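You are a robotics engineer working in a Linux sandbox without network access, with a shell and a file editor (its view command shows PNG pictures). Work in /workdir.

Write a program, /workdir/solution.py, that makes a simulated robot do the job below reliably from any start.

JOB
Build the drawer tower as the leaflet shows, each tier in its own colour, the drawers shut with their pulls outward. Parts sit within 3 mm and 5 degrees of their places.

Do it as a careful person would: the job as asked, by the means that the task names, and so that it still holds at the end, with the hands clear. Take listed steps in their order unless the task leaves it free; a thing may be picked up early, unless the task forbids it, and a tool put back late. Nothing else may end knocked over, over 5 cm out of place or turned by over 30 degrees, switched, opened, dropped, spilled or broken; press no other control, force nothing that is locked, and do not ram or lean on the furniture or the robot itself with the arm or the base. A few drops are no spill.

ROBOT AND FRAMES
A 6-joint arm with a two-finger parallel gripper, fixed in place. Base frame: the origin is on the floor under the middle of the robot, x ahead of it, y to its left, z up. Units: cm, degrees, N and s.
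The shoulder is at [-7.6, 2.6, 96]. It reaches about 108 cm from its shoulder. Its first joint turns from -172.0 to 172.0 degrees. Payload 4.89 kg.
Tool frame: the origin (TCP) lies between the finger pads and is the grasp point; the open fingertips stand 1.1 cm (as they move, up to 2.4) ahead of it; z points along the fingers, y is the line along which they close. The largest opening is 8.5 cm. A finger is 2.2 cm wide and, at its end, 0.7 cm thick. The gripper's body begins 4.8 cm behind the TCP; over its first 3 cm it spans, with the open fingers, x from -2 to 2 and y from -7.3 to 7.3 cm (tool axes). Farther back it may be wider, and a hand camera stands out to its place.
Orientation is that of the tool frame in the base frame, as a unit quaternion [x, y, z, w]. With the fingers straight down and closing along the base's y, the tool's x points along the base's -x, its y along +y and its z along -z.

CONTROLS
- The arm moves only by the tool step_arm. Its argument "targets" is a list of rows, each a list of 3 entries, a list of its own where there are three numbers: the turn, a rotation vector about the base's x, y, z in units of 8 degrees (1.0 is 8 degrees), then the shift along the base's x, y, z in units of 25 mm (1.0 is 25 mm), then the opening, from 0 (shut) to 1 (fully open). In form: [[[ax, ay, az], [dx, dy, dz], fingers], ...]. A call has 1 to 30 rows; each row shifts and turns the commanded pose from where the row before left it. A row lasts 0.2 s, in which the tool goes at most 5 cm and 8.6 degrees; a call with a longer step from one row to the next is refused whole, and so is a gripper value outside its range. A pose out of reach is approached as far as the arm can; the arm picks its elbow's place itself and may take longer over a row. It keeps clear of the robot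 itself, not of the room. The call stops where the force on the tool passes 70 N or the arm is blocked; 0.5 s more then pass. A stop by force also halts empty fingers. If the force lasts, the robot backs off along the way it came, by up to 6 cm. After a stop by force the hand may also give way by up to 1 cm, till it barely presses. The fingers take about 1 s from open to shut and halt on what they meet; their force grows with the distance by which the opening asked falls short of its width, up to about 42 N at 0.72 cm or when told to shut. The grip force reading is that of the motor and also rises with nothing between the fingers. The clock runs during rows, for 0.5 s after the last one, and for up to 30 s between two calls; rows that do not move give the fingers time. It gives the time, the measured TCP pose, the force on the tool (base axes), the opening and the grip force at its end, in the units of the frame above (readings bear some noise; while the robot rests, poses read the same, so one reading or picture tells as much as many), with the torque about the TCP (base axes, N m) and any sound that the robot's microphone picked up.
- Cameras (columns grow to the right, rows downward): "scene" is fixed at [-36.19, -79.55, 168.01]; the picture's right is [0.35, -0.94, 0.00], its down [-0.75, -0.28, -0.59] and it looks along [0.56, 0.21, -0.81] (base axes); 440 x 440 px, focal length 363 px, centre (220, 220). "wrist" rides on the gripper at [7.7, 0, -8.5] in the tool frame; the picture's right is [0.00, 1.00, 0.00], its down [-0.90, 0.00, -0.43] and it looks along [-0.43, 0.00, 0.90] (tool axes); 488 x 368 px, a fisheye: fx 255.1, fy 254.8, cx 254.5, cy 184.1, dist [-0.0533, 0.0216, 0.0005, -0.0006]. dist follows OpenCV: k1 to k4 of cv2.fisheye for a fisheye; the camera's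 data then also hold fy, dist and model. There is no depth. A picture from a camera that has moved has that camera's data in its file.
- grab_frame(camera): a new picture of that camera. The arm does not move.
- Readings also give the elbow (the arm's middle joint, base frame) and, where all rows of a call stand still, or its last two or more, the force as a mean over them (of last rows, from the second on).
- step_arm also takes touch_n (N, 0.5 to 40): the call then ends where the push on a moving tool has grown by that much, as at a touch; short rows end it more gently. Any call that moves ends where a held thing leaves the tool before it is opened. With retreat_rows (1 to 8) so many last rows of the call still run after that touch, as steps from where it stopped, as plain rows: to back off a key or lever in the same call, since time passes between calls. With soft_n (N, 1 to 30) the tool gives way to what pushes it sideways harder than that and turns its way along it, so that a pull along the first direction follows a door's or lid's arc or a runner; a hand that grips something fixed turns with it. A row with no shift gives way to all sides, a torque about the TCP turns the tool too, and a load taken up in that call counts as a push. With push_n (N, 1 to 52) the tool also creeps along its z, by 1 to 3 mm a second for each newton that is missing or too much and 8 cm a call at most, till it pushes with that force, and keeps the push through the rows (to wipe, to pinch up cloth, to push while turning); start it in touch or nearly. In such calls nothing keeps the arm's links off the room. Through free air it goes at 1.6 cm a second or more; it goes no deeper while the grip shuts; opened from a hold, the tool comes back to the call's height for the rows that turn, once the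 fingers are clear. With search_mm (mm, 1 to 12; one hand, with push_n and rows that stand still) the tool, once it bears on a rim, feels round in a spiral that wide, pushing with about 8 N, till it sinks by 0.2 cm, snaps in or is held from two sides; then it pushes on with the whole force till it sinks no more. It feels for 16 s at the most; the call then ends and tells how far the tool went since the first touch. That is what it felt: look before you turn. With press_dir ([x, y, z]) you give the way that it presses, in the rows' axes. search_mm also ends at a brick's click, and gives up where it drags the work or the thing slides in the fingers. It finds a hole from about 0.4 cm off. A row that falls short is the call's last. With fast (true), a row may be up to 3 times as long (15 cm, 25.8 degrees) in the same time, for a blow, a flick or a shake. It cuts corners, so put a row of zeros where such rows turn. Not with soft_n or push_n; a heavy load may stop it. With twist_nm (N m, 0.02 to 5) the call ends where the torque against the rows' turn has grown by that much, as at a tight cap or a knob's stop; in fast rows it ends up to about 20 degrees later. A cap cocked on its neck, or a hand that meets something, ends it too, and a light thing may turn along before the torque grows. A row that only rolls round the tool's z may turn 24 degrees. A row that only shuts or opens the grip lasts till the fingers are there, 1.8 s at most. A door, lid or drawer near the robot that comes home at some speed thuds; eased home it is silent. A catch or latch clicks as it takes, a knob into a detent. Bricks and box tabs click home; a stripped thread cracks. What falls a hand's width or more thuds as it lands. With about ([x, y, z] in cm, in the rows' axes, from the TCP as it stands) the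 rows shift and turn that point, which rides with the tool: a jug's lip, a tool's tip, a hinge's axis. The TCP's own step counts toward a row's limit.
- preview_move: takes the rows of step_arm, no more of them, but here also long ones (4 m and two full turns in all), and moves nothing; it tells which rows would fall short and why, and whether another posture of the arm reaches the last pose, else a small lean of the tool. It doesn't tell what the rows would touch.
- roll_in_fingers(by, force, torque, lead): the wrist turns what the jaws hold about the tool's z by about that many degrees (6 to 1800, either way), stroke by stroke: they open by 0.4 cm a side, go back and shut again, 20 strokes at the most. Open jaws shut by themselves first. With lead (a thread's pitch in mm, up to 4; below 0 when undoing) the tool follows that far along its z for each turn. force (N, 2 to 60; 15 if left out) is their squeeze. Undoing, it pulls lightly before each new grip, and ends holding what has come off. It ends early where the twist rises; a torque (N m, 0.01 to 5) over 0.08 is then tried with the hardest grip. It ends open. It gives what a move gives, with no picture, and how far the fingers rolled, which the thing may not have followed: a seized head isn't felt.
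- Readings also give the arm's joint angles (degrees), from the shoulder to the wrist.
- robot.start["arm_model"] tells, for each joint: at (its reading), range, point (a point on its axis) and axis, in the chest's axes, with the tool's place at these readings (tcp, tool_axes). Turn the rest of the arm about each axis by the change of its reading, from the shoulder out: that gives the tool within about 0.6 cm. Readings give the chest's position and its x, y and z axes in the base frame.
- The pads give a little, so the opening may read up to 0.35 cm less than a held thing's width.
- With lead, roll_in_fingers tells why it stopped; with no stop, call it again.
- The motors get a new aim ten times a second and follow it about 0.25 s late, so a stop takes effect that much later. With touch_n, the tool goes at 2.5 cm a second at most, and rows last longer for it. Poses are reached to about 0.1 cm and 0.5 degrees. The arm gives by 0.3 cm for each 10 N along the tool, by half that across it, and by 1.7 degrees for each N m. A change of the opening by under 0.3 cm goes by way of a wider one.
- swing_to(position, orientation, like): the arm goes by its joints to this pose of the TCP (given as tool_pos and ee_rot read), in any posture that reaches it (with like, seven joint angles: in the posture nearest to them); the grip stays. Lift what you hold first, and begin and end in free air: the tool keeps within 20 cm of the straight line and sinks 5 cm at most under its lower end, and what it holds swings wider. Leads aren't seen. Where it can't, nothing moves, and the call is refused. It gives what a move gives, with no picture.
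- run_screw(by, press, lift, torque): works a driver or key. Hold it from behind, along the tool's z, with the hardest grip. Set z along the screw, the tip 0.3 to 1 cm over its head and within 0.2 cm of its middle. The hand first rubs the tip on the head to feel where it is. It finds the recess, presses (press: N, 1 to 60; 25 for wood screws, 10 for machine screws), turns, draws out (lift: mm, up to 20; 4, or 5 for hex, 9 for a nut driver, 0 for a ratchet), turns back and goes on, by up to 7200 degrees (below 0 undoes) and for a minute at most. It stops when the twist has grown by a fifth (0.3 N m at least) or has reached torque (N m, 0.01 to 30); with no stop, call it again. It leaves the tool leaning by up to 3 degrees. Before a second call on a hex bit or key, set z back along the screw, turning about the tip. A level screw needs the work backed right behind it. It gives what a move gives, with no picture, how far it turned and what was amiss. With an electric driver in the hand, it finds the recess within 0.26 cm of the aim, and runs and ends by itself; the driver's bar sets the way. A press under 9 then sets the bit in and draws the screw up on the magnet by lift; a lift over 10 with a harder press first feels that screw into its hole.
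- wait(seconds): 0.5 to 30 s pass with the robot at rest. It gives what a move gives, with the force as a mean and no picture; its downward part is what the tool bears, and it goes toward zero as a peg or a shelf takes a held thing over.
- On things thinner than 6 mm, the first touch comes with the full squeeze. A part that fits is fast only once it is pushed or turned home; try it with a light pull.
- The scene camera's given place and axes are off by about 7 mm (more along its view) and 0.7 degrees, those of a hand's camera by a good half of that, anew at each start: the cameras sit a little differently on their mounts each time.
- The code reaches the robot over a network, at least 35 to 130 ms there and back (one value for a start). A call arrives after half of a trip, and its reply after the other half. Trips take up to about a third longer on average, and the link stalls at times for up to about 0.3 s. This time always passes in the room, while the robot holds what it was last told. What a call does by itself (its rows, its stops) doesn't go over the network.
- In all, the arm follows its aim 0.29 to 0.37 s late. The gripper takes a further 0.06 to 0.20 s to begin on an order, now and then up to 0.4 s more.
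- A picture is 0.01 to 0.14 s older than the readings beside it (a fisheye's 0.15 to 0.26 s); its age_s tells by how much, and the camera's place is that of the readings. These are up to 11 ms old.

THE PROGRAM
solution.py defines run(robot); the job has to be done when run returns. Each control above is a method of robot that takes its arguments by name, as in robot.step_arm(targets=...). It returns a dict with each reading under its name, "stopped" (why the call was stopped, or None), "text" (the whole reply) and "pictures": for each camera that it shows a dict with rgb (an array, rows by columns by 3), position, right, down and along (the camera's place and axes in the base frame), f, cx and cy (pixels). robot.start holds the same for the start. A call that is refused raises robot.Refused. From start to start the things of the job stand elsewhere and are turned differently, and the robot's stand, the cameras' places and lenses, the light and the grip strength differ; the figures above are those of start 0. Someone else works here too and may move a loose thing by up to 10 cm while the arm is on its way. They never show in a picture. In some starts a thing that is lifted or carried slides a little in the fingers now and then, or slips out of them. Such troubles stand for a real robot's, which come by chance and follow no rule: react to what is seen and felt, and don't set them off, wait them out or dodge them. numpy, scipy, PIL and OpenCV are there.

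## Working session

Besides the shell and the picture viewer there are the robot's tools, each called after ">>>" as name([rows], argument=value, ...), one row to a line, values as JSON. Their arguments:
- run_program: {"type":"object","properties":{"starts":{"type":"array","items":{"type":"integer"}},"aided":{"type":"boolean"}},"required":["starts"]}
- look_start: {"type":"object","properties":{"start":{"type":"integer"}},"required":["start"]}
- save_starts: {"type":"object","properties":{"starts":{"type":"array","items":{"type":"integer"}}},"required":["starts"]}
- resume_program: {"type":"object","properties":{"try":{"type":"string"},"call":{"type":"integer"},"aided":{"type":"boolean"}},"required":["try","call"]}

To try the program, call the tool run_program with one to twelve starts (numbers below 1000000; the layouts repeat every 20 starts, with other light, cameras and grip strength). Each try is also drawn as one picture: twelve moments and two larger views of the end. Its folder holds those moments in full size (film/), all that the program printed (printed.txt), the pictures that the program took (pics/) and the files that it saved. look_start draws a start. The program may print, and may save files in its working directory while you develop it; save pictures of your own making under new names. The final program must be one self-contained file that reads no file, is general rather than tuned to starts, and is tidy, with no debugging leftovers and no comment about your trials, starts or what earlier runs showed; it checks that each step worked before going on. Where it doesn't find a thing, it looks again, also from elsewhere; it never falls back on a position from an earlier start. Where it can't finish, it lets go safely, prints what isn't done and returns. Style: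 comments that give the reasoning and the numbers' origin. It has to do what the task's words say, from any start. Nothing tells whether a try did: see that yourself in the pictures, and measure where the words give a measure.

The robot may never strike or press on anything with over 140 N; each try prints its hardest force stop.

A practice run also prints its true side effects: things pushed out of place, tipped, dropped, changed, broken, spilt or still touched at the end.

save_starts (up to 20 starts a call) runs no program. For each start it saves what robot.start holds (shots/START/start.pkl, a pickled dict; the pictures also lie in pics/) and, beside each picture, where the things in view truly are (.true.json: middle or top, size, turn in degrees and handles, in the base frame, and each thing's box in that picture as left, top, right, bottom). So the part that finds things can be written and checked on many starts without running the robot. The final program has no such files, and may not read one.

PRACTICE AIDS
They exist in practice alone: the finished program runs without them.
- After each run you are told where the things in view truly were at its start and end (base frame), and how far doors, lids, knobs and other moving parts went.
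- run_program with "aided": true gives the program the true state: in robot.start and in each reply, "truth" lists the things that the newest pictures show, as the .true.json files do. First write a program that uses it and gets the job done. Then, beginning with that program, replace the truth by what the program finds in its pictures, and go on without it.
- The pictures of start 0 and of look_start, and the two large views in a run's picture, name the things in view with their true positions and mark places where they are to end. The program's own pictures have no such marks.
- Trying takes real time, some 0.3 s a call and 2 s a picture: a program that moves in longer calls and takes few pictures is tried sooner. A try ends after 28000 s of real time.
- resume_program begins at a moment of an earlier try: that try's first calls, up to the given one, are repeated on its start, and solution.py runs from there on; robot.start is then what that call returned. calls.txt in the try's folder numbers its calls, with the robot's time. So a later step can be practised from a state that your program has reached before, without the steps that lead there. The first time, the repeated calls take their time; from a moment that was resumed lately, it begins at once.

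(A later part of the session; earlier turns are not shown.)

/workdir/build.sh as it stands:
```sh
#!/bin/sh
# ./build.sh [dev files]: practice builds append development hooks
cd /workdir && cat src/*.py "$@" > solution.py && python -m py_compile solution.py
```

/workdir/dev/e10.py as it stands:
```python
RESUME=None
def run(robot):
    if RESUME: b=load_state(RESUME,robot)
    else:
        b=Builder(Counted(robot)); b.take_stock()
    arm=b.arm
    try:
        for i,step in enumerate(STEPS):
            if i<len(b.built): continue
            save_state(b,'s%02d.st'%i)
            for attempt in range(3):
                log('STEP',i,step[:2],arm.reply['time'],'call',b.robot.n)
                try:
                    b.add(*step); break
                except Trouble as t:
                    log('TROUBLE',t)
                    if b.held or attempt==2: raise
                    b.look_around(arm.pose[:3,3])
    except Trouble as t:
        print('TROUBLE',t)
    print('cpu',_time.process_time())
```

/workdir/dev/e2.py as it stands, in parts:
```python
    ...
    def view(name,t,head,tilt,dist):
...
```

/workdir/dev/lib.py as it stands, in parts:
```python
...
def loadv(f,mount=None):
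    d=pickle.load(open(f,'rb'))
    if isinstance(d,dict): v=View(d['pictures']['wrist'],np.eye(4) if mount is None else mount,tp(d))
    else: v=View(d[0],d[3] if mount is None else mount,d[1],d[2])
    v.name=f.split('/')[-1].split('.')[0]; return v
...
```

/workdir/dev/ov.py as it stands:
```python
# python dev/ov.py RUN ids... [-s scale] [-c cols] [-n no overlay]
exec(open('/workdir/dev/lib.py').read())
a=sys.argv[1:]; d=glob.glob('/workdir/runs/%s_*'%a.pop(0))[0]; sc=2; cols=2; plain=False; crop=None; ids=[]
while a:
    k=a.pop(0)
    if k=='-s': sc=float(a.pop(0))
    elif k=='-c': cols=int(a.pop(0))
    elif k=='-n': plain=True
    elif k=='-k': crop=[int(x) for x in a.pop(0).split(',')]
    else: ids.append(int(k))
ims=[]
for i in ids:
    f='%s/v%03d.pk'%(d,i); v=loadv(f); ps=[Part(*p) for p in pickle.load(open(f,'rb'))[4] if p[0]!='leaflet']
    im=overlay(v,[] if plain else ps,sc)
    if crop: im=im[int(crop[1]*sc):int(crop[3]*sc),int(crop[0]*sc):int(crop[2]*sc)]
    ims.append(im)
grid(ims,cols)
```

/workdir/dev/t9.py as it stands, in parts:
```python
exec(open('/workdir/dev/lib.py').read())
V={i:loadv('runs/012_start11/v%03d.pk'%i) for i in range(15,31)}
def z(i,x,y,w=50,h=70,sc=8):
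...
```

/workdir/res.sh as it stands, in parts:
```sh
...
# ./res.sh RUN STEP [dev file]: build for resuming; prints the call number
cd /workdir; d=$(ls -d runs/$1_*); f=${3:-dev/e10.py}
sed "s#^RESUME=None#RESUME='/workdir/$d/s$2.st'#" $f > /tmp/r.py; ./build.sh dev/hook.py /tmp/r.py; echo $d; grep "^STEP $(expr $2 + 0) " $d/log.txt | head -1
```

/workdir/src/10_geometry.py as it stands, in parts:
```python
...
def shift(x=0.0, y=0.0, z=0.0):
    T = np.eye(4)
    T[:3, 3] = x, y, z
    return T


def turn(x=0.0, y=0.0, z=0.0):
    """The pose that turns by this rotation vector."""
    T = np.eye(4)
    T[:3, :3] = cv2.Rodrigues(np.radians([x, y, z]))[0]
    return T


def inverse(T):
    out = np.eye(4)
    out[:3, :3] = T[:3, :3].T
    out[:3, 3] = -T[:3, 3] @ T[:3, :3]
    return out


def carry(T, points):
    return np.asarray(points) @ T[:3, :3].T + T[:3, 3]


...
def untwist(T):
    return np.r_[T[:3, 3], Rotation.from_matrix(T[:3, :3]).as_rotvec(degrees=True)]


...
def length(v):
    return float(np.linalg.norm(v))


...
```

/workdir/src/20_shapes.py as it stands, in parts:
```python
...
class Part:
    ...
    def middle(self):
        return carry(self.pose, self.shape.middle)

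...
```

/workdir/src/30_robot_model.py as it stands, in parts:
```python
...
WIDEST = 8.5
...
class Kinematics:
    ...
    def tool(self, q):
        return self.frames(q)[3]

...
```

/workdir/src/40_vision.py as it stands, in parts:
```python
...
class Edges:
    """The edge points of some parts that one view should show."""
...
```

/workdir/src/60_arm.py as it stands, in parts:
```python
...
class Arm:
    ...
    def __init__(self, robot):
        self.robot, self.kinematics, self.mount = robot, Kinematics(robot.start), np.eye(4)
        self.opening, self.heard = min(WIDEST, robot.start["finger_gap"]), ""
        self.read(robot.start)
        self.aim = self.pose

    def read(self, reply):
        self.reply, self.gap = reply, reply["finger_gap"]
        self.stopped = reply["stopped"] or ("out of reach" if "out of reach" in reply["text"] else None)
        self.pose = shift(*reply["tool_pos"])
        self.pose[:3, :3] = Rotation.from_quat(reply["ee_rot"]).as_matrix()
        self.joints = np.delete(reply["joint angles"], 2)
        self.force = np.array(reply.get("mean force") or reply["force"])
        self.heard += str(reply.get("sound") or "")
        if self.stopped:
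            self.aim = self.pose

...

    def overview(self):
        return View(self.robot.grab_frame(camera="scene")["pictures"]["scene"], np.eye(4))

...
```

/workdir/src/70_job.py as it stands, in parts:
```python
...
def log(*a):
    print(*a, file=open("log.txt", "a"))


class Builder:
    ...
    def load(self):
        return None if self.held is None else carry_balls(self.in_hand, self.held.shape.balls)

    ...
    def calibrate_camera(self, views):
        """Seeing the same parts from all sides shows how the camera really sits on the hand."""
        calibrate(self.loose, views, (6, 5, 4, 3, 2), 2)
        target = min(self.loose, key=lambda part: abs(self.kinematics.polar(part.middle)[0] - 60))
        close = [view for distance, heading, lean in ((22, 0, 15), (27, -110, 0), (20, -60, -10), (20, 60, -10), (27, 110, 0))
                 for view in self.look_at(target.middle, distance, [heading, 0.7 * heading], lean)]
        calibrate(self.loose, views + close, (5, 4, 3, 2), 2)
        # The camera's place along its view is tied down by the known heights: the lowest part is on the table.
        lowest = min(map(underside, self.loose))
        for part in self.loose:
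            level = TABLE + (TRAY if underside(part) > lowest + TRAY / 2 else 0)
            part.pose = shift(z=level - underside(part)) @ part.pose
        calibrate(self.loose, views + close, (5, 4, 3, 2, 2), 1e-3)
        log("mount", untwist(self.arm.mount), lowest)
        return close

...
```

>>> resume_program(try="runs/020_start12", call=91)

```text
start 12: the program ran to its end; ended at 421 s after 146 calls; force stops 0; side effects: white side is still touched; white side is still touched; picture: runs/021_start12/film.png
truly, at the start (base frame, cm): tower base middle [46.6, -62.6, 77.8], turned -132.0 degrees; side panel middle [29.5, -87.5, 78.6], turned 135.0 degrees; side panel middle [26.9, -84.9, 78.6], turned 135.0 degrees; wide drawer middle [63.2, -43.6, 77.6], turned -50.0 degrees; divider middle [14.4, -72.3, 77.3], turned 135.0 degrees; divider middle [12.2, -70.2, 77.3], turned 135.0 degrees; deck middle [62.1, -22.0, 78.2], turned -50.0 degrees; side panel middle [24.4, -82.4, 78.6], turned 135.0 degrees; side panel middle [21.8, -79.8, 78.6], turned 135.0 degrees; small drawer middle [37.1, -77.2, 77.6], turned 135.0 degrees; small drawer middle [29.2, -70.1, 77.6], turned -125.0 degrees; deck middle [73.3, -35.1, 78.2], turned -50.0 degrees; side panel middle [19.3, -77.3, 78.6], turned 135.0 degrees; side panel middle [16.8, -74.7, 78.6], turned 135.0 degrees; small drawer middle [18.7, -62.4, 77.6], turned -126.0 degrees; small drawer middle [29.8, -46.3, 77.1], turned 178.0 degrees
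truly, at the end (base frame, cm): tower base middle [45.8, -55.1, 77.8], turned -144.0 degrees; side panel middle [40.4, -59.0, 78.3], turned -144.0 degrees; side panel middle [51.1, -51.4, 78.3], turned -144.0 degrees; wide drawer middle [45.2, -54.5, 78.1], turned -145.0 degrees; deck middle [45.8, -55.2, 83.3], turned -144.0 degrees; side panel middle [52.2, -50.7, 85.9], turned -144.0 degrees; side panel middle [51.1, -51.5, 83.7], turned -144.0 degrees; small drawer middle [37.1, -77.2, 77.6], turned 135.0 degrees; small drawer middle [29.2, -70.1, 77.6], turned -125.0 degrees; deck middle [73.3, -35.1, 78.2], turned -50.0 degrees; side panel middle [19.3, -77.3, 78.6], turned 135.0 degrees; side panel middle [16.8, -74.7, 78.6], turned 135.0 degrees; small drawer middle [18.7, -62.4, 77.6], turned -126.0 degrees; small drawer middle [29.8, -46.3, 77.1], turned 178.0 degrees; tower lid middle [52.2, -30.4, 76.7], turned -50.0 degrees; pen cup middle [3.9, -75.8, 78.1], turned 151.0 degrees
TROUBLE the white deck is not seen where it was built
cpu 15.706174755
```

```bash
cd /workdir; cat runs/021_start12/log.txt | grep -v "gripped\|lifted\|settled\|lowered" | cut -c1-150
```

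```text
STEP 3 ('wide drawer', 'pink') 187.8 call 91
plan pink wide drawer 0.0 [-51.27  41.45  84.13 125.59  90.    -1.33] [-66.44  32.52  99.72 132.24  90.    77.7 ]
  refit pink wide drawer 0.89 [ 0.03  0.04  0.04  0.   -0.    0.15]
  in hand 26 [0.75 0.76]  [-0.    0.    0.01 -0.04  0.03  0.  ] [ 0.02 -0.01 -0.06  0.15  0.2   0.22]
  in hand 27 [0.81 0.82]  [ 0.03  0.03 -0.08  0.76  0.05  0.2 ] [ 0.09 -0.01 -0.07  0.09  0.22  0.02]
  built pink base 0.79 [ 0.03  0.07  0.   -0.    0.    0.14] +- [0.01 0.05 0.18]
  slid None [ 0.02 -0.1   0.49  0.02  0.19 -0.13]
  seat [-0.   -0.09  0.1   0.02  0.19 -0.13] 0.27
  built pink base 0.81 [ 0.03 -0.08  0.04 -0.   -0.   -0.2 ] +- [0.01 0.01 0.12]
  check 28 pink wide drawer 0.93 [ 0.07  0.03  0.08 -0.04 -0.36 -0.09]
STEP 4 ('divider', 'yellow') 231.8 call 120
plan yellow divider 0.0 [-95.91  41.07  85.89 126.97  90.    39.04] [-64.02  37.57  91.02 128.59  90.    -9.73]
  refit yellow divider 0.95 [ 0.07  0.05 -0.    0.   -0.   -0.12]
  in hand 30 [0.91 0.9 ]  [-0.04 -0.    0.14 -0.01 -0.53  0.03] [ 0.04  0.06 -0.05 -0.01  0.1   0.1 ]
  in hand 31 [0.79 0.94]  [-0.12  0.01  0.16 -0.14 -0.89 -0.19] [-0.01 -0.01 -0.05 -0.03  0.1  -0.01]
  built pink base 0.83 [-0.04  0.07 -0.02 -0.    0.   -0.3 ] +- [0.01 0.01 0.12]
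  built pink wide drawer 0.93 [-0.03 -0.03  0.08  0.   -0.    0.5 ] +- [0.01 0.01 0.08]
  seat [ 0.01  0.01  0.12  0.31 -0.02 -0.31] 0.28
  built pink base 0.79 [ 0.01 -0.07 -0.02 -0.   -0.    0.29] +- [0.01 0.01 0.11]
  built pink wide drawer 0.82 [-0.    0.06  0.01 -0.   -0.   -0.49] +- [0.01 0.01 0.08]
  check 32 yellow divider 0.75 [ 0.05 -0.03  0.    0.43 -0.06  0.3 ]
STEP 5 ('divider', 'yellow') 273.7 call 147
plan yellow divider 0.0 [-94.05  43.68  80.94 124.62  90.    40.99] [-67.33  37.55  90.96 128.51  90.   -13.05]
  refit yellow divider 0.95 [ 0.15  0.08 -0.    0.   -0.    0.19]
  in hand 34 [0.92 0.92]  [-0.06  0.    0.12 -0.03 -0.38 -0.02] [-0.01  0.03  0.03 -0.13 -0.05  0.06]
  in hand 35 [0.7  0.93] MOVED [-0.14  0.01  0.2  -0.05 -0.53 -0.17] [-0.15 -0.03  0.23 -0.25 -0.57 -0.21]
  built pink base 0.81 [ 0.04  0.02  0.02 -0.   -0.    0.05] +- [0.01 0.01 0.11]
  built pink wide drawer 0.88 [-0.02 -0.04  0.03 -0.    0.   -0.09] +- [0.01 0.01 0.08]
  seat [-0.01  0.04 -0.11 -0.24  0.09  0.02] 0.3
  built pink base 0.89 [-0.02  0.   -0.01 -0.    0.   -0.23] +- [0.01 0.01 0.13]
  built pink wide drawer 0.84 [-0.   -0.04 -0.01 -0.   -0.   -0.03] +- [0.01 0.01 0.08]
  check 36 yellow divider 0.41 [ 0.   -0.03  0.    0.34 -0.07 -0.19]
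STEP 6 ('deck', 'white') 314.7 call 174
plan white deck 0.0 [-29.92  32.35 100.83 133.18  90.    19.75] [-64.86  39.58  78.79 118.38  90.    79.52]
  refit white deck 0.96 [ 0.01 -0.01  0.01 -0.   -0.    0.03]
  in hand 38 [0.91 0.9 ]  [ 0.    0.   -0.06 -0.22  0.07 -0.  ] [ 0.11 -0.01 -0.06 -0.02  0.19  0.08]
  in hand 39 [0.82 0.88]  [ 0.02  0.01 -0.04 -0.14 -0.09 -0.04] [ 0.18  0.03 -0.06 -0.21  0.16 -0.  ]
  built pink base 0.85 [ 0.03  0.03  0.   -0.    0.    0.27] +- [0.02 0.05 0.33]
  seat [ 0.04  0.01  0.05  0.13 -0.06  0.23] 0.39
  built white deck 0.97 [ 0.05  0.01  0.02  0.   -0.    0.26] +- [0.02 0.01 0.13]
  check 40 white deck 0.97 [ 0.03 -0.   -0.05  0.36  0.19 -0.04]
STEP 7 ('side', 'white') 350.5 call 197
plan white side 0.0 [-88.29  54.03  59.64 113.67  90.    46.73] [-60.12  34.08  88.15 122.23  90.    -6.28]
  refit white side 0.82 [ 0.13  0.06  0.   -0.    0.   -0.01]
  in hand 42 [0.86 0.84]  [ 0.02 -0.   -0.05  0.14  0.17  0.02] [0.02 0.06 0.12 0.18 0.09 0.08]
  in hand 43 [0.63 0.79]  [-0.03 -0.01 -0.16  0.44 -0.19 -0.02] [-0.01 -0.01  0.11  0.19  0.06  0.13]
  built white deck 0.89 [ 0.    0.05 -0.01 -0.    0.   -0.2 ] +- [0.02 0.02 0.13]
  seat [ 0.05 -0.01  0.07 -0.06 -0.19 -0.17] 0.89
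  built white deck 0.27 [-0.01  0.11 -0.    0.    0.    0.01] +- [0.04 0.06 0.4 ]
TROUBLE the white deck is not seen where it was built
  refit blue top 0.94 [-0.02  0.03 -0.   -0.    0.   -0.01]
  refit blue small drawer 0.93 [-0.04 -0.01 -0.    0.   -0.    0.43]
STEP 7 ('side', 'white') 396.7 call 225
plan white side 0.0 [-86.58  58.64  50.55 109.19  90.    48.47] [-59.49  34.95  88.53 123.49  90.    -7.02]
  refit white side 0.84 [ 0.12  0.02  0.   -0.    0.    0.09]
  in hand 49 [0.5  0.61]  [-0.12 -0.    0.19  0.12  0.17  0.07] [-0.08  0.05 -0.01  0.09 -0.05  0.18]
  in hand 50 [0.61 0.77] MOVED [-0.17 -0.02 -0.04  0.98  0.5  -0.06] [-0.23 -0.01 -0.05  0.88  0.44  0.19]
  built white deck 0.16 [-0.15 -0.42 -0.01 -0.    0.    1.02] +- [0.03 0.03 0.09]
TROUBLE the white deck is not seen where it was built
```

```bash
cd /workdir; python - <<'EOF'
exec(open('/workdir/dev/lib.py').read())
for i in (26,27,30,31,34,35,38,39,42,43,49,50):
    v=loadv('runs/021_start12/v%03d.pk'%i); print(i,np.round(untwist(inverse(v.tool)@v.given@turn(z=-90)),3), v.lens.get('age_s'), v.lens['position'], v.lens['right'])
EOF
python dev/ov.py 021 40 43 44 50 -s 2.4 -k 60,30,460,340 -c 2
```

```text
26 [  7.64   0.01  -8.42   0.04 -25.55   0.02] 0.21 [ 55.29 -40.39  92.2 ] [0.76 0.65 0.  ]
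27 [  7.7    0.01  -8.44  -0.06 -25.5   -0.06] 0.194 [ 48.79 -46.26  95.36] [ 0.59 -0.8   0.  ]
30 [  7.69   0.1   -8.43   0.06 -25.54  -0.  ] 0.206 [ 17.84 -64.89  93.19] [ 0.71 -0.71 -0.  ]
31 [  7.61   0.01  -8.47  -0.04 -25.53  -0.06] 0.21 [ 42.74 -47.82  94.38] [ 0.81  0.59 -0.  ]
34 [  7.7    0.05  -8.43  -0.01 -25.52  -0.06] 0.225 [ 19.89 -66.86  93.29] [ 0.71 -0.7  -0.  ]
35 [  7.64  -0.    -8.47   0.03 -25.45   0.07] 0.205 [ 39.54 -50.14  94.67] [ 0.81  0.59 -0.  ]
38 [  7.62   0.    -8.45   0.   -25.44  -0.01] 0.219 [ 60.95 -13.2   92.31] [ 0.76  0.65 -0.  ]
39 [  7.7    0.04  -8.45  -0.04 -25.53   0.03] 0.21 [ 54.79 -54.54  96.09] [ 0.59 -0.81 -0.  ]
42 [  7.69   0.04  -8.43  -0.12 -25.43  -0.07] 0.217 [ 27.28 -74.46  96.09] [ 0.71 -0.71  0.  ]
43 [  7.63   0.02  -8.44   0.09 -25.5   -0.03] 0.205 [ 46.97 -44.9   96.69] [ 0.81  0.59 -0.  ]
49 [  7.65   0.05  -8.46  -0.06 -25.47  -0.07] 0.211 [ 29.99 -76.92  95.92] [ 0.71 -0.71 -0.  ]
50 [  7.63   0.01  -8.43   0.02 -25.57  -0.06] 0.212 [ 47.62 -44.32  96.8 ] [ 0.81  0.59 -0.  ]
```

View /workdir/v/a.png

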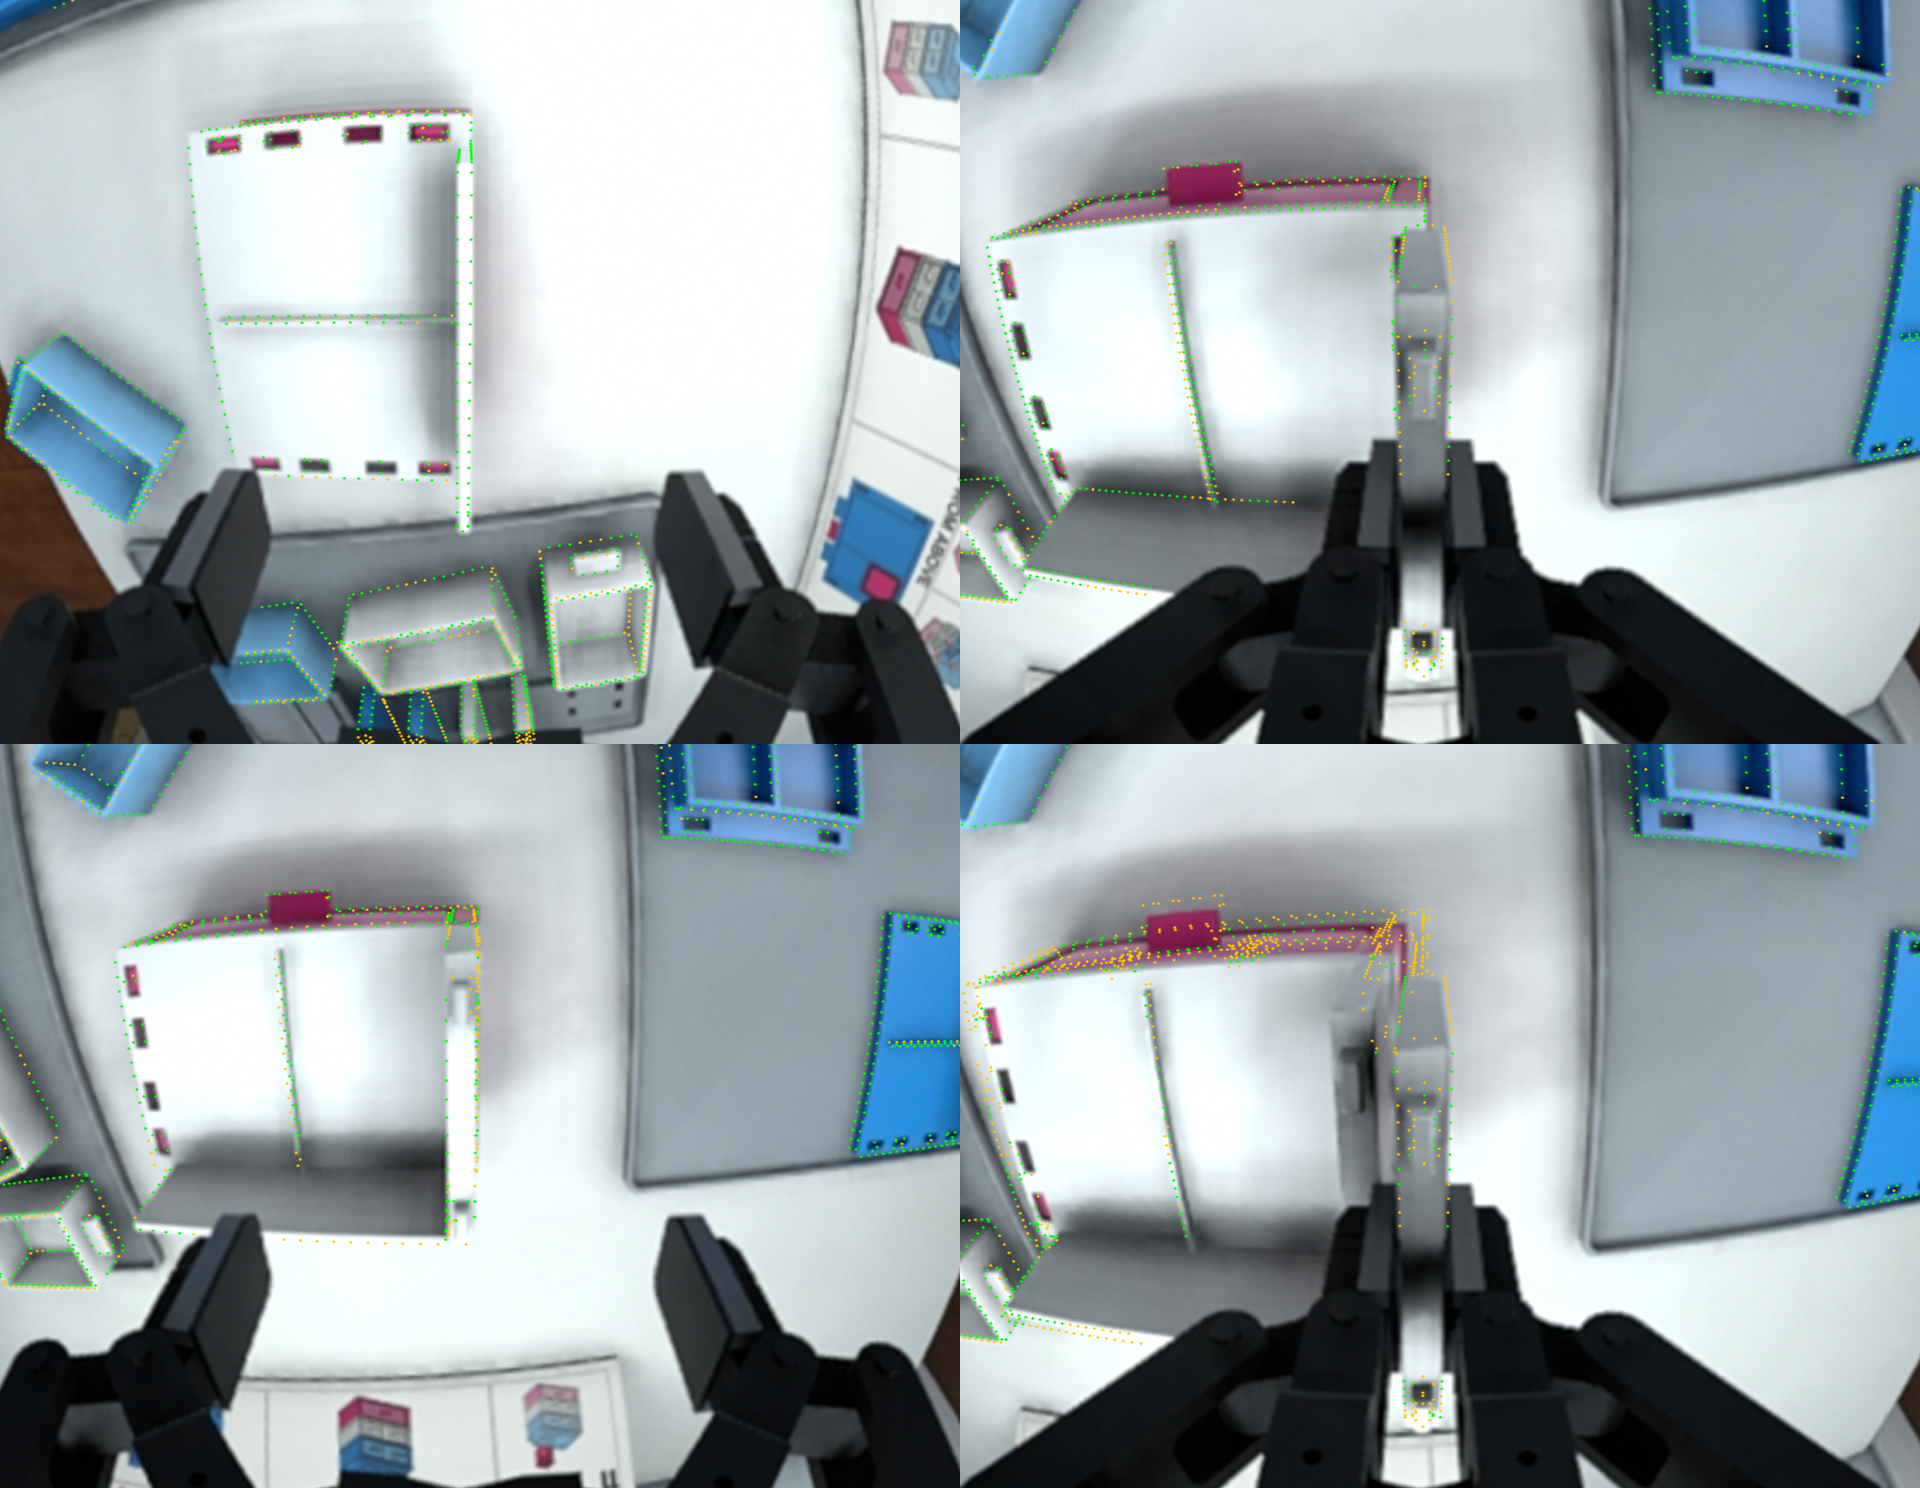

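```bash
cd /workdir; python - <<'EOF'
exec(open('/workdir/dev/lib.py').read())
np.set_printoptions(precision=3)
for run in ('020_start12','021_start12','012_start11','010_start13'):
    vs=[loadv(f) for f in sorted(glob.glob('runs/%s/v*.pk'%run))]
    A=np.vstack([np.c_[v.tool[:3,:3],np.eye(3)] for v in vs]); b=np.concatenate([v.given[:3,3]-v.tool[:3,3] for v in vs])
    x=np.linalg.lstsq(A,b,rcond=None)[0]; print(run,x,(A@x-b).reshape(-1,3).std(0))
    x=np.linalg.lstsq(A[:,:3],b,rcond=None)[0]; print(run,x,(A[:,:3]@x-b).reshape(-1,3).std(0))
    r=np.array([untwist(inverse(v.tool)@v.given@turn(z=-90))[3:] for v in vs]); print(r.mean(0),r.std(0))
print(repr(vs[0].lens['position']),repr(vs[0].lens['right']),vs[0].tool)
EOF
python dev/ov.py 021 44 -s 5 -k 90,70,290,260 -c 1
```

```text
020_start12 [ 7.685  0.002 -8.496  0.033 -0.035 -0.055] [0.016 0.012 0.015]
020_start12 [ 7.663  0.022 -8.44 ] [0.022 0.021 0.016]
[ -0.015 -25.499  -0.007] [0.045 0.037 0.046]
021_start12 [ 7.683 -0.001 -9.059  0.034 -0.031 -0.614] [0.015 0.016 0.013]
021_start12 [ 7.662  0.025 -8.445] [0.022 0.023 0.013]
[ -0.006 -25.51   -0.038] [0.054 0.038 0.046]
012_start11 [ 7.685 -0.002 -8.454 -0.039  0.009 -0.004] [0.016 0.017 0.019]
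012_start11 [ 7.701 -0.024 -8.452] [0.018 0.025 0.019]
[  0.003 -25.456   0.06 ] [0.041 0.045 0.043]
010_start13 [ 7.683 -0.007 -8.453  0.026 -0.035  0.004] [0.013 0.014 0.018]
010_start13 [ 7.655 -0.006 -8.454] [0.02  0.021 0.018]
[  0.018 -25.513   0.012] [0.046 0.074 0.036]
array([ 46.08, -19.22, 111.47]) array([0.434, 0.901, 0.002]) [[ -0.901   0.435   0.002  52.97 ]
 [  0.435   0.901  -0.    -22.5  ]
 [ -0.002   0.     -1.    102.99 ]
 [  0.      0.      0.      1.   ]]
```

View /workdir/v/a.png

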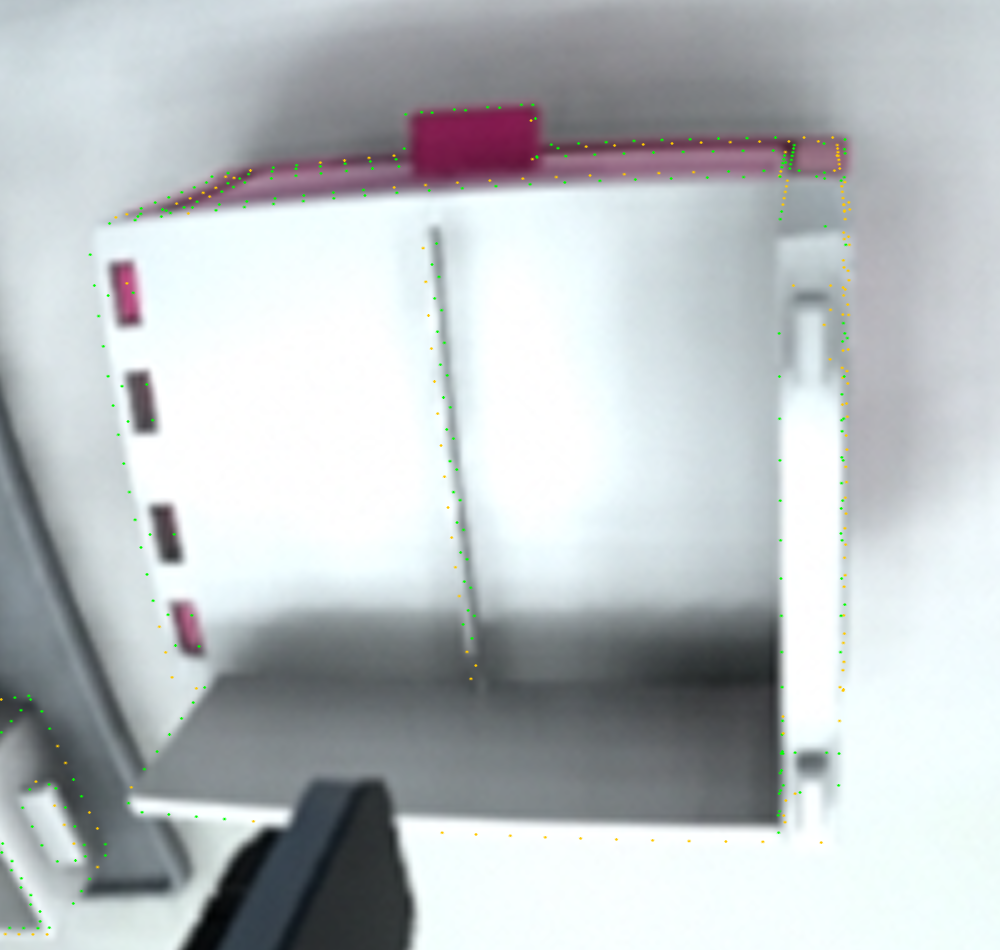

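```bash
cd /workdir; python - <<'EOF'
exec(open('/workdir/dev/lib.py').read())
for i in (40,43,44):
    f='runs/021_start12/v%03d.pk'%i; v=loadv(f); ps=[Part(*p) for p in pickle.load(open(f,'rb'))[4]]
    for p in ps:
        if length(p.middle[:2]-[45.8,-55.1])<9: print(i,p,untwist(p.pose),Edges(v,[p],[q for q in ps if q is not p]).count,Edges(v,[p],[]).count, np.abs(p.pose[:3,:3]@p.pose[:3,:3].T-np.eye(3)).max())
EOF
```

```text
40 pink base [  45.73  -55.23   75.21   -0.      0.   -144.12] 35 161 0.0001259391473260596
40 pink side [  51.04  -51.39   75.96   -0.      0.   -144.12] 20 91 0.00012593914732694778
40 pink side [  40.42  -59.06   75.96   -0.      0.   -144.12] 4 87 0.00012593914743352919
40 pink wide drawer [  45.6   -55.09   76.06   -0.      0.   -144.32] 0 301 0.000698883052724808
40 yellow divider [  47.23  -53.92   76.34   -0.      0.   -144.32] 0 38 0.0006988846434297091
40 yellow divider [  43.98  -56.25   76.34   -0.      0.   -144.32] 0 38 0.0007036183331499135
40 white deck [  45.73  -55.23   80.56   -0.      0.   -144.12] 219 224 0.00014885705473366428
43 pink base [  45.7   -55.27   75.23   -0.      0.   -143.86] 45 179 0.0019151072212741926
43 pink side [  50.99  -51.4    75.98   -0.      0.   -143.86] 18 85 0.0019151072212748588
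43 pink side [  40.4   -59.13   75.98   -0.      0.   -143.86] 19 91 0.0019151072213816622
43 pink wide drawer [  45.57  -55.13   76.08   -0.      0.   -144.06] 44 268 0.0024898597357136953
43 yellow divider [  47.19  -53.95   76.36   -0.      0.   -144.06] 0 39 0.0024898613314459084
43 yellow divider [  43.95  -56.3    76.36   -0.      0.   -144.06] 0 39 0.0024946100006748573
43 white deck [  45.7   -55.27   80.57   -0.      0.   -143.86] 351 434 0.0016394659663554467
43 white side [  51.47  -51.06   83.37   -0.15   -0.07 -144.18] 118 118 1.7763568394002505e-15
44 pink base [  45.72  -55.3    75.23   -0.      0.   -144.06] 65 162 0.02179815401463059
44 pink side [  51.07  -51.41   75.98   -0.      0.   -144.06] 17 60 0.021798154014631255
44 pink side [  40.38  -59.2    75.98   -0.      0.   -144.06] 17 75 0.021798154014739834
44 pink wide drawer [  45.6   -55.16   76.08   -0.      0.   -144.26] 44 163 0.022383955468333827
44 yellow divider [  47.23  -53.98   76.36   -0.      0.   -144.26] 0 34 0.022383957094739282
44 yellow divider [  43.96  -56.35   76.36   -0.      0.   -144.26] 0 33 0.022388797034759822
44 white deck [  45.72  -55.3    80.56   -0.      0.   -144.06] 186 221 0.018178056661024566
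44 white side [  51.07  -51.41   81.31   -0.      0.   -144.06] 57 58 0.02571344014221011
```

```bash
cd /workdir; python - <<'EOF'
s=open('src/10_geometry.py').read()
a=s.index("def inverse(T):"); b=s.index("def carry(T")
s=s[:a]+'''def inverse(T):
    return np.linalg.inv(T)


'''+s[b:]
open('src/10_geometry.py','w').write(s)
s=open('src/60_arm.py').read()
s=s.replace('''        self.opening, self.heard = min(WIDEST, robot.start["finger_gap"]), ""
''','''        self.opening, self.heard = min(WIDEST, robot.start["finger_gap"]), ""
        self.offset = np.zeros(3)
''')
s=s.replace('''shift(*reply["tool_pos"])
''','''shift(*(reply["tool_pos"] + self.offset))
''')
s=s.replace('''    def overview(self):''','''    def agree_with_camera(self, views):
        """The tool's readings are some 0.4 mm off the camera's; views with different headings tell how."""
        slopes = np.vstack([np.c_[view.tool[:2, :3], np.eye(2)] for view in views])
        gaps = np.concatenate([view.given[:2, 3] - view.tool[:2, 3] for view in views])
        self.offset[:2] = np.linalg.lstsq(slopes, gaps, rcond=None)[0][3:].clip(-0.15, 0.15)

    def overview(self):''')
open('src/60_arm.py','w').write(s)
s=open('src/70_job.py').read()
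s=s.replace('''        log("mount", untwist(self.arm.mount), lowest)''','''        self.arm.agree_with_camera(views + close)
        log("mount", untwist(self.arm.mount), lowest, self.arm.offset)''')
open('src/70_job.py','w').write(s)
s=open('dev/e10.py').read()
s=s.replace("if b.held or attempt==2: raise","if b.held or attempt==2 or len(b.built)>i: raise")
open('dev/e10.py','w').write(s)
EOF
./build.sh dev/hook.py dev/e10.py
```

```text
(no output)
```

>>> run_program(starts=[12])

```text
start 12: the program ran to its end; ended at 621 s after 365 calls; force stops 0; side effects: white drawer is still touched; picture: runs/022_start12/film.png
truly, at the start (base frame, cm): tower base middle [46.6, -62.6, 77.8], turned -132.0 degrees; side panel middle [29.5, -87.5, 78.6], turned 135.0 degrees; side panel middle [26.9, -84.9, 78.6], turned 135.0 degrees; wide drawer middle [63.2, -43.6, 77.6], turned -50.0 degrees; divider middle [14.4, -72.3, 77.3], turned 135.0 degrees; divider middle [12.2, -70.2, 77.3], turned 135.0 degrees; deck middle [62.1, -22.0, 78.2], turned -50.0 degrees; side panel middle [24.4, -82.4, 78.6], turned 135.0 degrees; side panel middle [21.8, -79.8, 78.6], turned 135.0 degrees; small drawer middle [37.1, -77.2, 77.6], turned 135.0 degrees; small drawer middle [29.2, -70.1, 77.6], turned -125.0 degrees; deck middle [73.3, -35.1, 78.2], turned -50.0 degrees; side panel middle [19.3, -77.3, 78.6], turned 135.0 degrees; side panel middle [16.8, -74.7, 78.6], turned 135.0 degrees; small drawer middle [18.7, -62.4, 77.6], turned -126.0 degrees; small drawer middle [29.8, -46.3, 77.1], turned 178.0 degrees
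truly, at the end (base frame, cm): tower base middle [45.9, -55.1, 77.8], turned -144.0 degrees; side panel middle [40.5, -59.0, 78.3], turned -144.0 degrees; side panel middle [51.2, -51.3, 78.3], turned -144.0 degrees; wide drawer middle [45.4, -54.5, 78.1], turned -144.0 degrees; deck middle [45.9, -55.2, 83.3], turned -144.0 degrees; side panel middle [40.6, -59.0, 83.7], turned -144.0 degrees; side panel middle [51.2, -51.3, 83.7], turned -144.0 degrees; small drawer middle [37.1, -77.2, 77.6], turned 135.0 degrees; small drawer middle [42.2, -45.0, 83.6], turned 36.0 degrees; deck middle [45.9, -55.2, 88.7], turned -144.0 degrees; side panel middle [40.5, -59.0, 89.1], turned -144.0 degrees; side panel middle [51.1, -51.3, 89.1], turned -144.0 degrees; small drawer middle [18.7, -62.4, 77.6], turned -126.0 degrees; small drawer middle [29.8, -46.3, 77.1], turned 178.0 degrees; tower lid middle [45.8, -55.2, 92.6], turned -144.0 degrees; pen cup middle [3.9, -75.8, 78.1], turned 151.0 degrees
TROUBLE the blue deck is not seen where it was built
cpu 55.024578467
```

```bash
cd /workdir; cat runs/022_start12/log.txt | grep -v "gripped\|lifted\|settled\|lowered\|^plan\|refit" | cut -c1-130
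```

```text
mount [ 0.06 -0.11 -0.51 -0.39  0.27 -0.15] 74.96846859185729 [ 0.03 -0.03  0.  ]
missing []
STEP 0 ('base', 'pink') 55.1 call 26
place 148 -1.4 [ 68. -54.] -144
  in hand 15 [0.98 0.93]  [ 0.02  0.   -0.04 -0.12 -0.16 -0.05] [ 0.01 -0.01  0.02 -0.52 -0.1   0.04]
STEP 1 ('side', 'pink') 106.7 call 46
  in hand 18 [0.62 0.71]  [ 0.    0.   -0.03  0.03  0.25 -0.  ] [ 0.01 -0.   -0.01  0.02 -0.1   0.04]
  in hand 19 [0.65 0.67]  [ 0.   -0.   -0.02  0.21 -0.23  0.01] [ 0.04 -0.01 -0.01  0.26 -0.13  0.02]
  built pink base 0.89 [-0.01  0.02 -0.   -0.   -0.    0.09] +- [0.02 0.02 0.14]
  seat [ 0.03 -0.01  0.02 -0.02  0.04 -0.07] 0.89
  built pink base 0.84 [ 0.   -0.02 -0.01 -0.    0.   -0.02] +- [0.01 0.02 0.14]
  check 20 pink side 0.78 [-0.01  0.01  0.03  0.17  0.04 -0.22]
STEP 2 ('side', 'pink') 144.1 call 68
  in hand 22 [0.67 0.73]  [ 0.01 -0.   -0.03  0.03  0.58  0.03] [ 0.05  0.   -0.04  0.04 -0.12  0.12]
  in hand 23 [0.68 0.7 ]  [ 0.02  0.   -0.05 -0.14 -0.03 -0.01] [ 0.08 -0.01 -0.05 -0.16 -0.14  0.16]
  built pink base 0.76 [-0.04  0.05 -0.   -0.   -0.   -0.21] +- [0.03 0.02 0.16]
  seat [ 0.02  0.    0.03  0.24 -0.05 -0.03] 0.89
  built pink base 0.83 [ 0.06 -0.03  0.   -0.   -0.    0.22] +- [0.01 0.02 0.16]
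  check 24 pink side 0.86 [-0.01  0.01  0.04  0.19  0.04  0.19]
STEP 3 ('wide drawer', 'pink') 188.5 call 96
  in hand 26 [0.79 0.79]  [ 0.   -0.   -0.01  0.08  0.11  0.01] [-0.04 -0.02 -0.   -0.01 -0.13  0.16]
  in hand 27 [0.78 0.81]  [ 0.01  0.03 -0.08  0.69  0.    0.12] [-0.03 -0.03 -0.01  0.05 -0.08  0.12]
  built pink base 0.83 [ 0.01  0.07  0.   -0.    0.    0.11] +- [0.01 0.04 0.17]
  slid stopped in row 6: the force on the tool changed by as much as was asked; the commanded pose now lies on the row's line, as 
  seat [-0.01 -0.04  0.1   0.13  0.1  -0.07] 0.26
  built pink base 0.85 [-0.01 -0.06  0.04 -0.   -0.   -0.06] +- [0.01 0.01 0.12]
  check 28 pink wide drawer 0.93 [ 0.05  0.05  0.06  0.13 -0.27  0.05]
STEP 4 ('divider', 'yellow') 232.1 call 125
  in hand 30 [0.92 0.93]  [-0.11  0.    0.28 -0.32 -0.59 -0.11] [ 0.01 -0.01  0.05 -0.15 -0.06 -0.02]
  in hand 31 [0.82 0.94]  [-0.11  0.    0.21 -0.08 -1.36 -0.07] [ 0.02 -0.02  0.05 -0.23 -0.06  0.02]
  built pink base 0.81 [ 0.01  0.03 -0.   -0.   -0.   -0.21] +- [0.01 0.01 0.12]
  built pink wide drawer 0.88 [-0.05 -0.05  0.08  0.   -0.    0.23] +- [0.01 0.01 0.08]
  seat [ 0.01  0.01  0.07  0.07 -0.02 -0.06] 0.27
  built pink base 0.85 [ 0.   -0.04 -0.   -0.   -0.    0.3 ] +- [0.01 0.01 0.11]
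  built pink wide drawer 0.82 [ 0.01  0.04  0.01 -0.    0.   -0.3 ] +- [0.01 0.01 0.08]
  check 32 yellow divider 0.7 [ 0.05 -0.01 -0.    0.44  0.01  0.04]
STEP 5 ('divider', 'yellow') 267.6 call 147
  in hand 34 [0.66 0.93]  [ 0.    0.    0.06 -0.14  0.99 -0.06] [-0.01 -0.01 -0.08 -0.08 -0.14 -0.03]
  in hand 35 [0.66 0.94]  [-0.02  0.    0.2  -0.15 -0.62 -0.06] [ 0.02 -0.03 -0.08 -0.15 -0.14 -0.07]
  built pink base 0.81 [ 0.03  0.   -0.   -0.   -0.   -0.21] +- [0.01 0.01 0.11]
  built pink wide drawer 0.87 [-0.03 -0.03  0.02 -0.    0.    0.09] +- [0.01 0.01 0.08]
  seat [-0.    0.01  0.06 -0.12 -0.11 -0.11] 0.27
  built pink base 0.83 [-0.01  0.02 -0.   -0.    0.   -0.05] +- [0.01 0.01 0.11]
  built pink wide drawer 0.84 [ 0.   -0.01 -0.01 -0.    0.   -0.19] +- [0.01 0.01 0.08]
  check 36 yellow divider 0.51 [ 0.02 -0.02 -0.01  0.41 -0.04 -0.08]
STEP 6 ('deck', 'white') 307.7 call 173
  in hand 38 [0.91 0.93]  [ 0.01  0.01 -0.06 -0.21  0.02 -0.01] [ 0.03 -0.04 -0.1   0.01 -0.15  0.03]
  in hand 39 [0.84 0.84]  [ 0.    0.   -0.01 -0.04 -0.05 -0.01] [ 0.05  0.01 -0.1  -0.19 -0.17 -0.07]
  built pink base 0.64 [ 0.02 -0.01 -0.   -0.    0.   -0.09] +- [0.01 0.07 0.22]
  seat [-0.07  0.01  0.08  0.08 -0.14 -0.16] 0.42
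  built white deck 0.92 [-0.05 -0.04  0.02  0.   -0.   -0.19] +- [0.02 0.01 0.14]
  check 40 white deck 0.93 [-0.01  0.02  0.05  0.21 -0.02  0.03]
STEP 7 ('side', 'white') 353.0 call 205
  in hand 42 [0.73 0.83]  [ 0.02 -0.   -0.08  0.01  0.13  0.02] [-0.06 -0.03  0.01 -0.01 -0.22  0.13]
  in hand 43 [0.88 0.88]  [ 0.02 -0.01 -0.02  0.22  0.43  0.05] [-0.09 -0.04  0.    0.18 -0.17  0.22]
  built white deck 0.84 [ 0.02  0.04  0.01  0.   -0.   -0.01] +- [0.02 0.02 0.14]
  seat [-0.04  0.05  0.03 -0.04 -0.03  0.15] 0.87
  built white deck 0.81 [-0.05 -0.02 -0.   -0.   -0.   -0.11] +- [0.01 0.02 0.16]
  check 44 white side 0.78 [ 0.01  0.05 -0.    0.05 -0.11  0.18]
STEP 8 ('side', 'white') 397.4 call 235
  in hand 46 [0.74 0.84]  [ 0.02 -0.   -0.08  0.03  0.33  0.01] [-0.01  0.   -0.15  0.02 -0.23  0.09]
  in hand 47 [0.76 0.84]  [ 0.    0.   -0.05 -0.19  0.65 -0.01] [-0.02 -0.03 -0.16 -0.13 -0.21  0.25]
  built white deck 0.81 [-0.04  0.03  0.    0.    0.   -0.05] +- [0.02 0.02 0.14]
  seat [ 0.01  0.03  0.03  0.01 -0.23  0.03] 0.88
  built white deck 0.8 [ 0.01 -0.    0.   -0.    0.    0.37] +- [0.01 0.02 0.17]
  check 48 white side 0.8 [ 0.    0.03  0.01 -0.02 -0.07  0.47]
STEP 9 ('deck', 'blue') 433.3 call 257
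  in hand 50 [0.93 0.9 ]  [ 0.01  0.   -0.06 -0.21 -0.03 -0.01] [-0.04 -0.03 -0.01 -0.14 -0.    0.03]
  in hand 51 [0.89 0.91]  [ 0.01  0.   -0.04 -0.15 -0.04 -0.02] [-0.   -0.01 -0.02 -0.31 -0.03 -0.02]
  built white deck 0.72 [ 0.01  0.    0.   -0.   -0.   -0.1 ] +- [0.03 0.06 0.38]
  seat [ 0.03  0.05  0.06  0.16 -0.11  0.03] 0.38
  built blue deck 0.93 [ 0.05  0.01  0.01  0.   -0.   -0.05] +- [0.02 0.01 0.13]
  check 52 blue deck 0.92 [-0.01  0.02  0.03  0.23 -0.13  0.06]
STEP 10 ('side', 'blue') 465.5 call 277
  in hand 54 [0.6  0.73]  [-0.01 -0.   -0.08  0.07  0.43 -0.01] [-0.06  0.01  0.04  0.11 -0.21  0.04]
  in hand 55 [0.67 0.65]  [ 0.01 -0.   -0.03  0.13 -0.19  0.01] [-0.03  0.01  0.04  0.21 -0.25  0.09]
  built blue deck 0.84 [-0.01  0.03  0.01 -0.   -0.    0.27] +- [0.02 0.02 0.14]
  seat [-0.01 -0.03  0.04  0.04 -0.05  0.21] 0.88
  built blue deck 0.88 [ 0.02  0.03  0.02  0.   -0.   -0.07] +- [0.01 0.02 0.14]
  check 56 blue side 0.76 [-0.04 -0.04  0.02 -0.16  0.24 -0.41]
STEP 11 ('side', 'blue') 502.4 call 301
  in hand 58 [0.63 0.69]  [ 0.01  0.   -0.04  0.05  0.03  0.01] [ 0.02 -0.02 -0.04  0.04 -0.13  0.12]
  in hand 59 [0.79 0.79]  [ 0.01 -0.   -0.02  0.04  0.29  0.  ] [ 0.01 -0.01 -0.04  0.09 -0.11  0.09]
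  built blue deck 0.8 [-0.04 -0.03  0.01  0.    0.   -0.04] +- [0.02 0.02 0.17]
  seat [ 0.    0.01 -0.02  0.01  0.11  0.17] 0.89
  built blue deck 0.9 [ 0.02 -0.    0.01 -0.    0.    0.26] +- [0.01 0.02 0.15]
  check 60 blue side 0.84 [ 0.01  0.02  0.01  0.05 -0.03  0.21]
STEP 12 ('top', 'blue') 540.6 call 324
  in hand 62 [0.93 0.93]  [ 0.    0.   -0.    0.01  0.05  0.  ] [ 0.   -0.02  0.01  0.11  0.18 -0.07]
  in hand 63 [0.91 0.91]  [ 0.    0.   -0.    0.01 -0.02  0.01] [-0.02 -0.01 -0.01  0.06  0.2  -0.08]
  built blue deck 0.88 [ 0.02  0.    0.    0.   -0.   -0.33] +- [0.1  0.01 0.29]
  seat [ 0.01 -0.02  0.07  0.01  0.04 -0.1 ] 0.34
  built blue deck 0.94 [ 0.02 -0.05  0.01 -0.    0.   -0.1 ] +- [0.01 0.01 0.07]
  check 64 blue top 0.93 [ 0.   -0.02  0.02 -0.29 -0.02 -0.01]
STEP 13 ('small drawer', 'white') 585.4 call 351
  in hand 66 [0.54 0.61]  [-0.01 -0.    0.06 -0.14 -0.85 -0.  ] [-0.06 -0.02 -0.06 -0.01 -0.05  0.09]
  in hand 67 [0.61 0.62]  [-0.   -0.01 -0.01  0.25 -0.09 -0.13] [-0.12  0.01 -0.07 -0.   -0.08 -0.09]
  built blue deck 0.02 [ 0.   -0.1  -0.    0.   -0.    0.09] +- [0.28 0.26 1.93]
TROUBLE the blue deck is not seen where it was built
```

```bash
cd /workdir; tail -9 runs/022_start12/log.txt | cut -c1-150; python dev/ov.py 022 64 65 66 67 -s 2 -c 2
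```

```text
STEP 13 ('small drawer', 'white') 585.4 call 351
plan white small drawer 1.5 [-77.73  53.98  61.6  108.2   96.77 137.7 ] [-64.13  28.07 104.49 142.41  88.28  -9.81]
  refit white small drawer 0.69 [ 0.21 -0.01  0.04  0.   -0.    0.16]
  gripped 5.81 27.4 [ 0.15 -0.04  0.33] [-0.04 -0.07 -0.06  0.02  0.09 -0.23]
  lifted 5.81 [ 0.05 -0.19 -0.4 ] None 
  in hand 66 [0.54 0.61]  [-0.01 -0.    0.06 -0.14 -0.85 -0.  ] [-0.06 -0.02 -0.06 -0.01 -0.05  0.09]
  in hand 67 [0.61 0.62]  [-0.   -0.01 -0.01  0.25 -0.09 -0.13] [-0.12  0.01 -0.07 -0.   -0.08 -0.09]
  built blue deck 0.02 [ 0.   -0.1  -0.    0.   -0.    0.09] +- [0.28 0.26 1.93]
TROUBLE the blue deck is not seen where it was built
```

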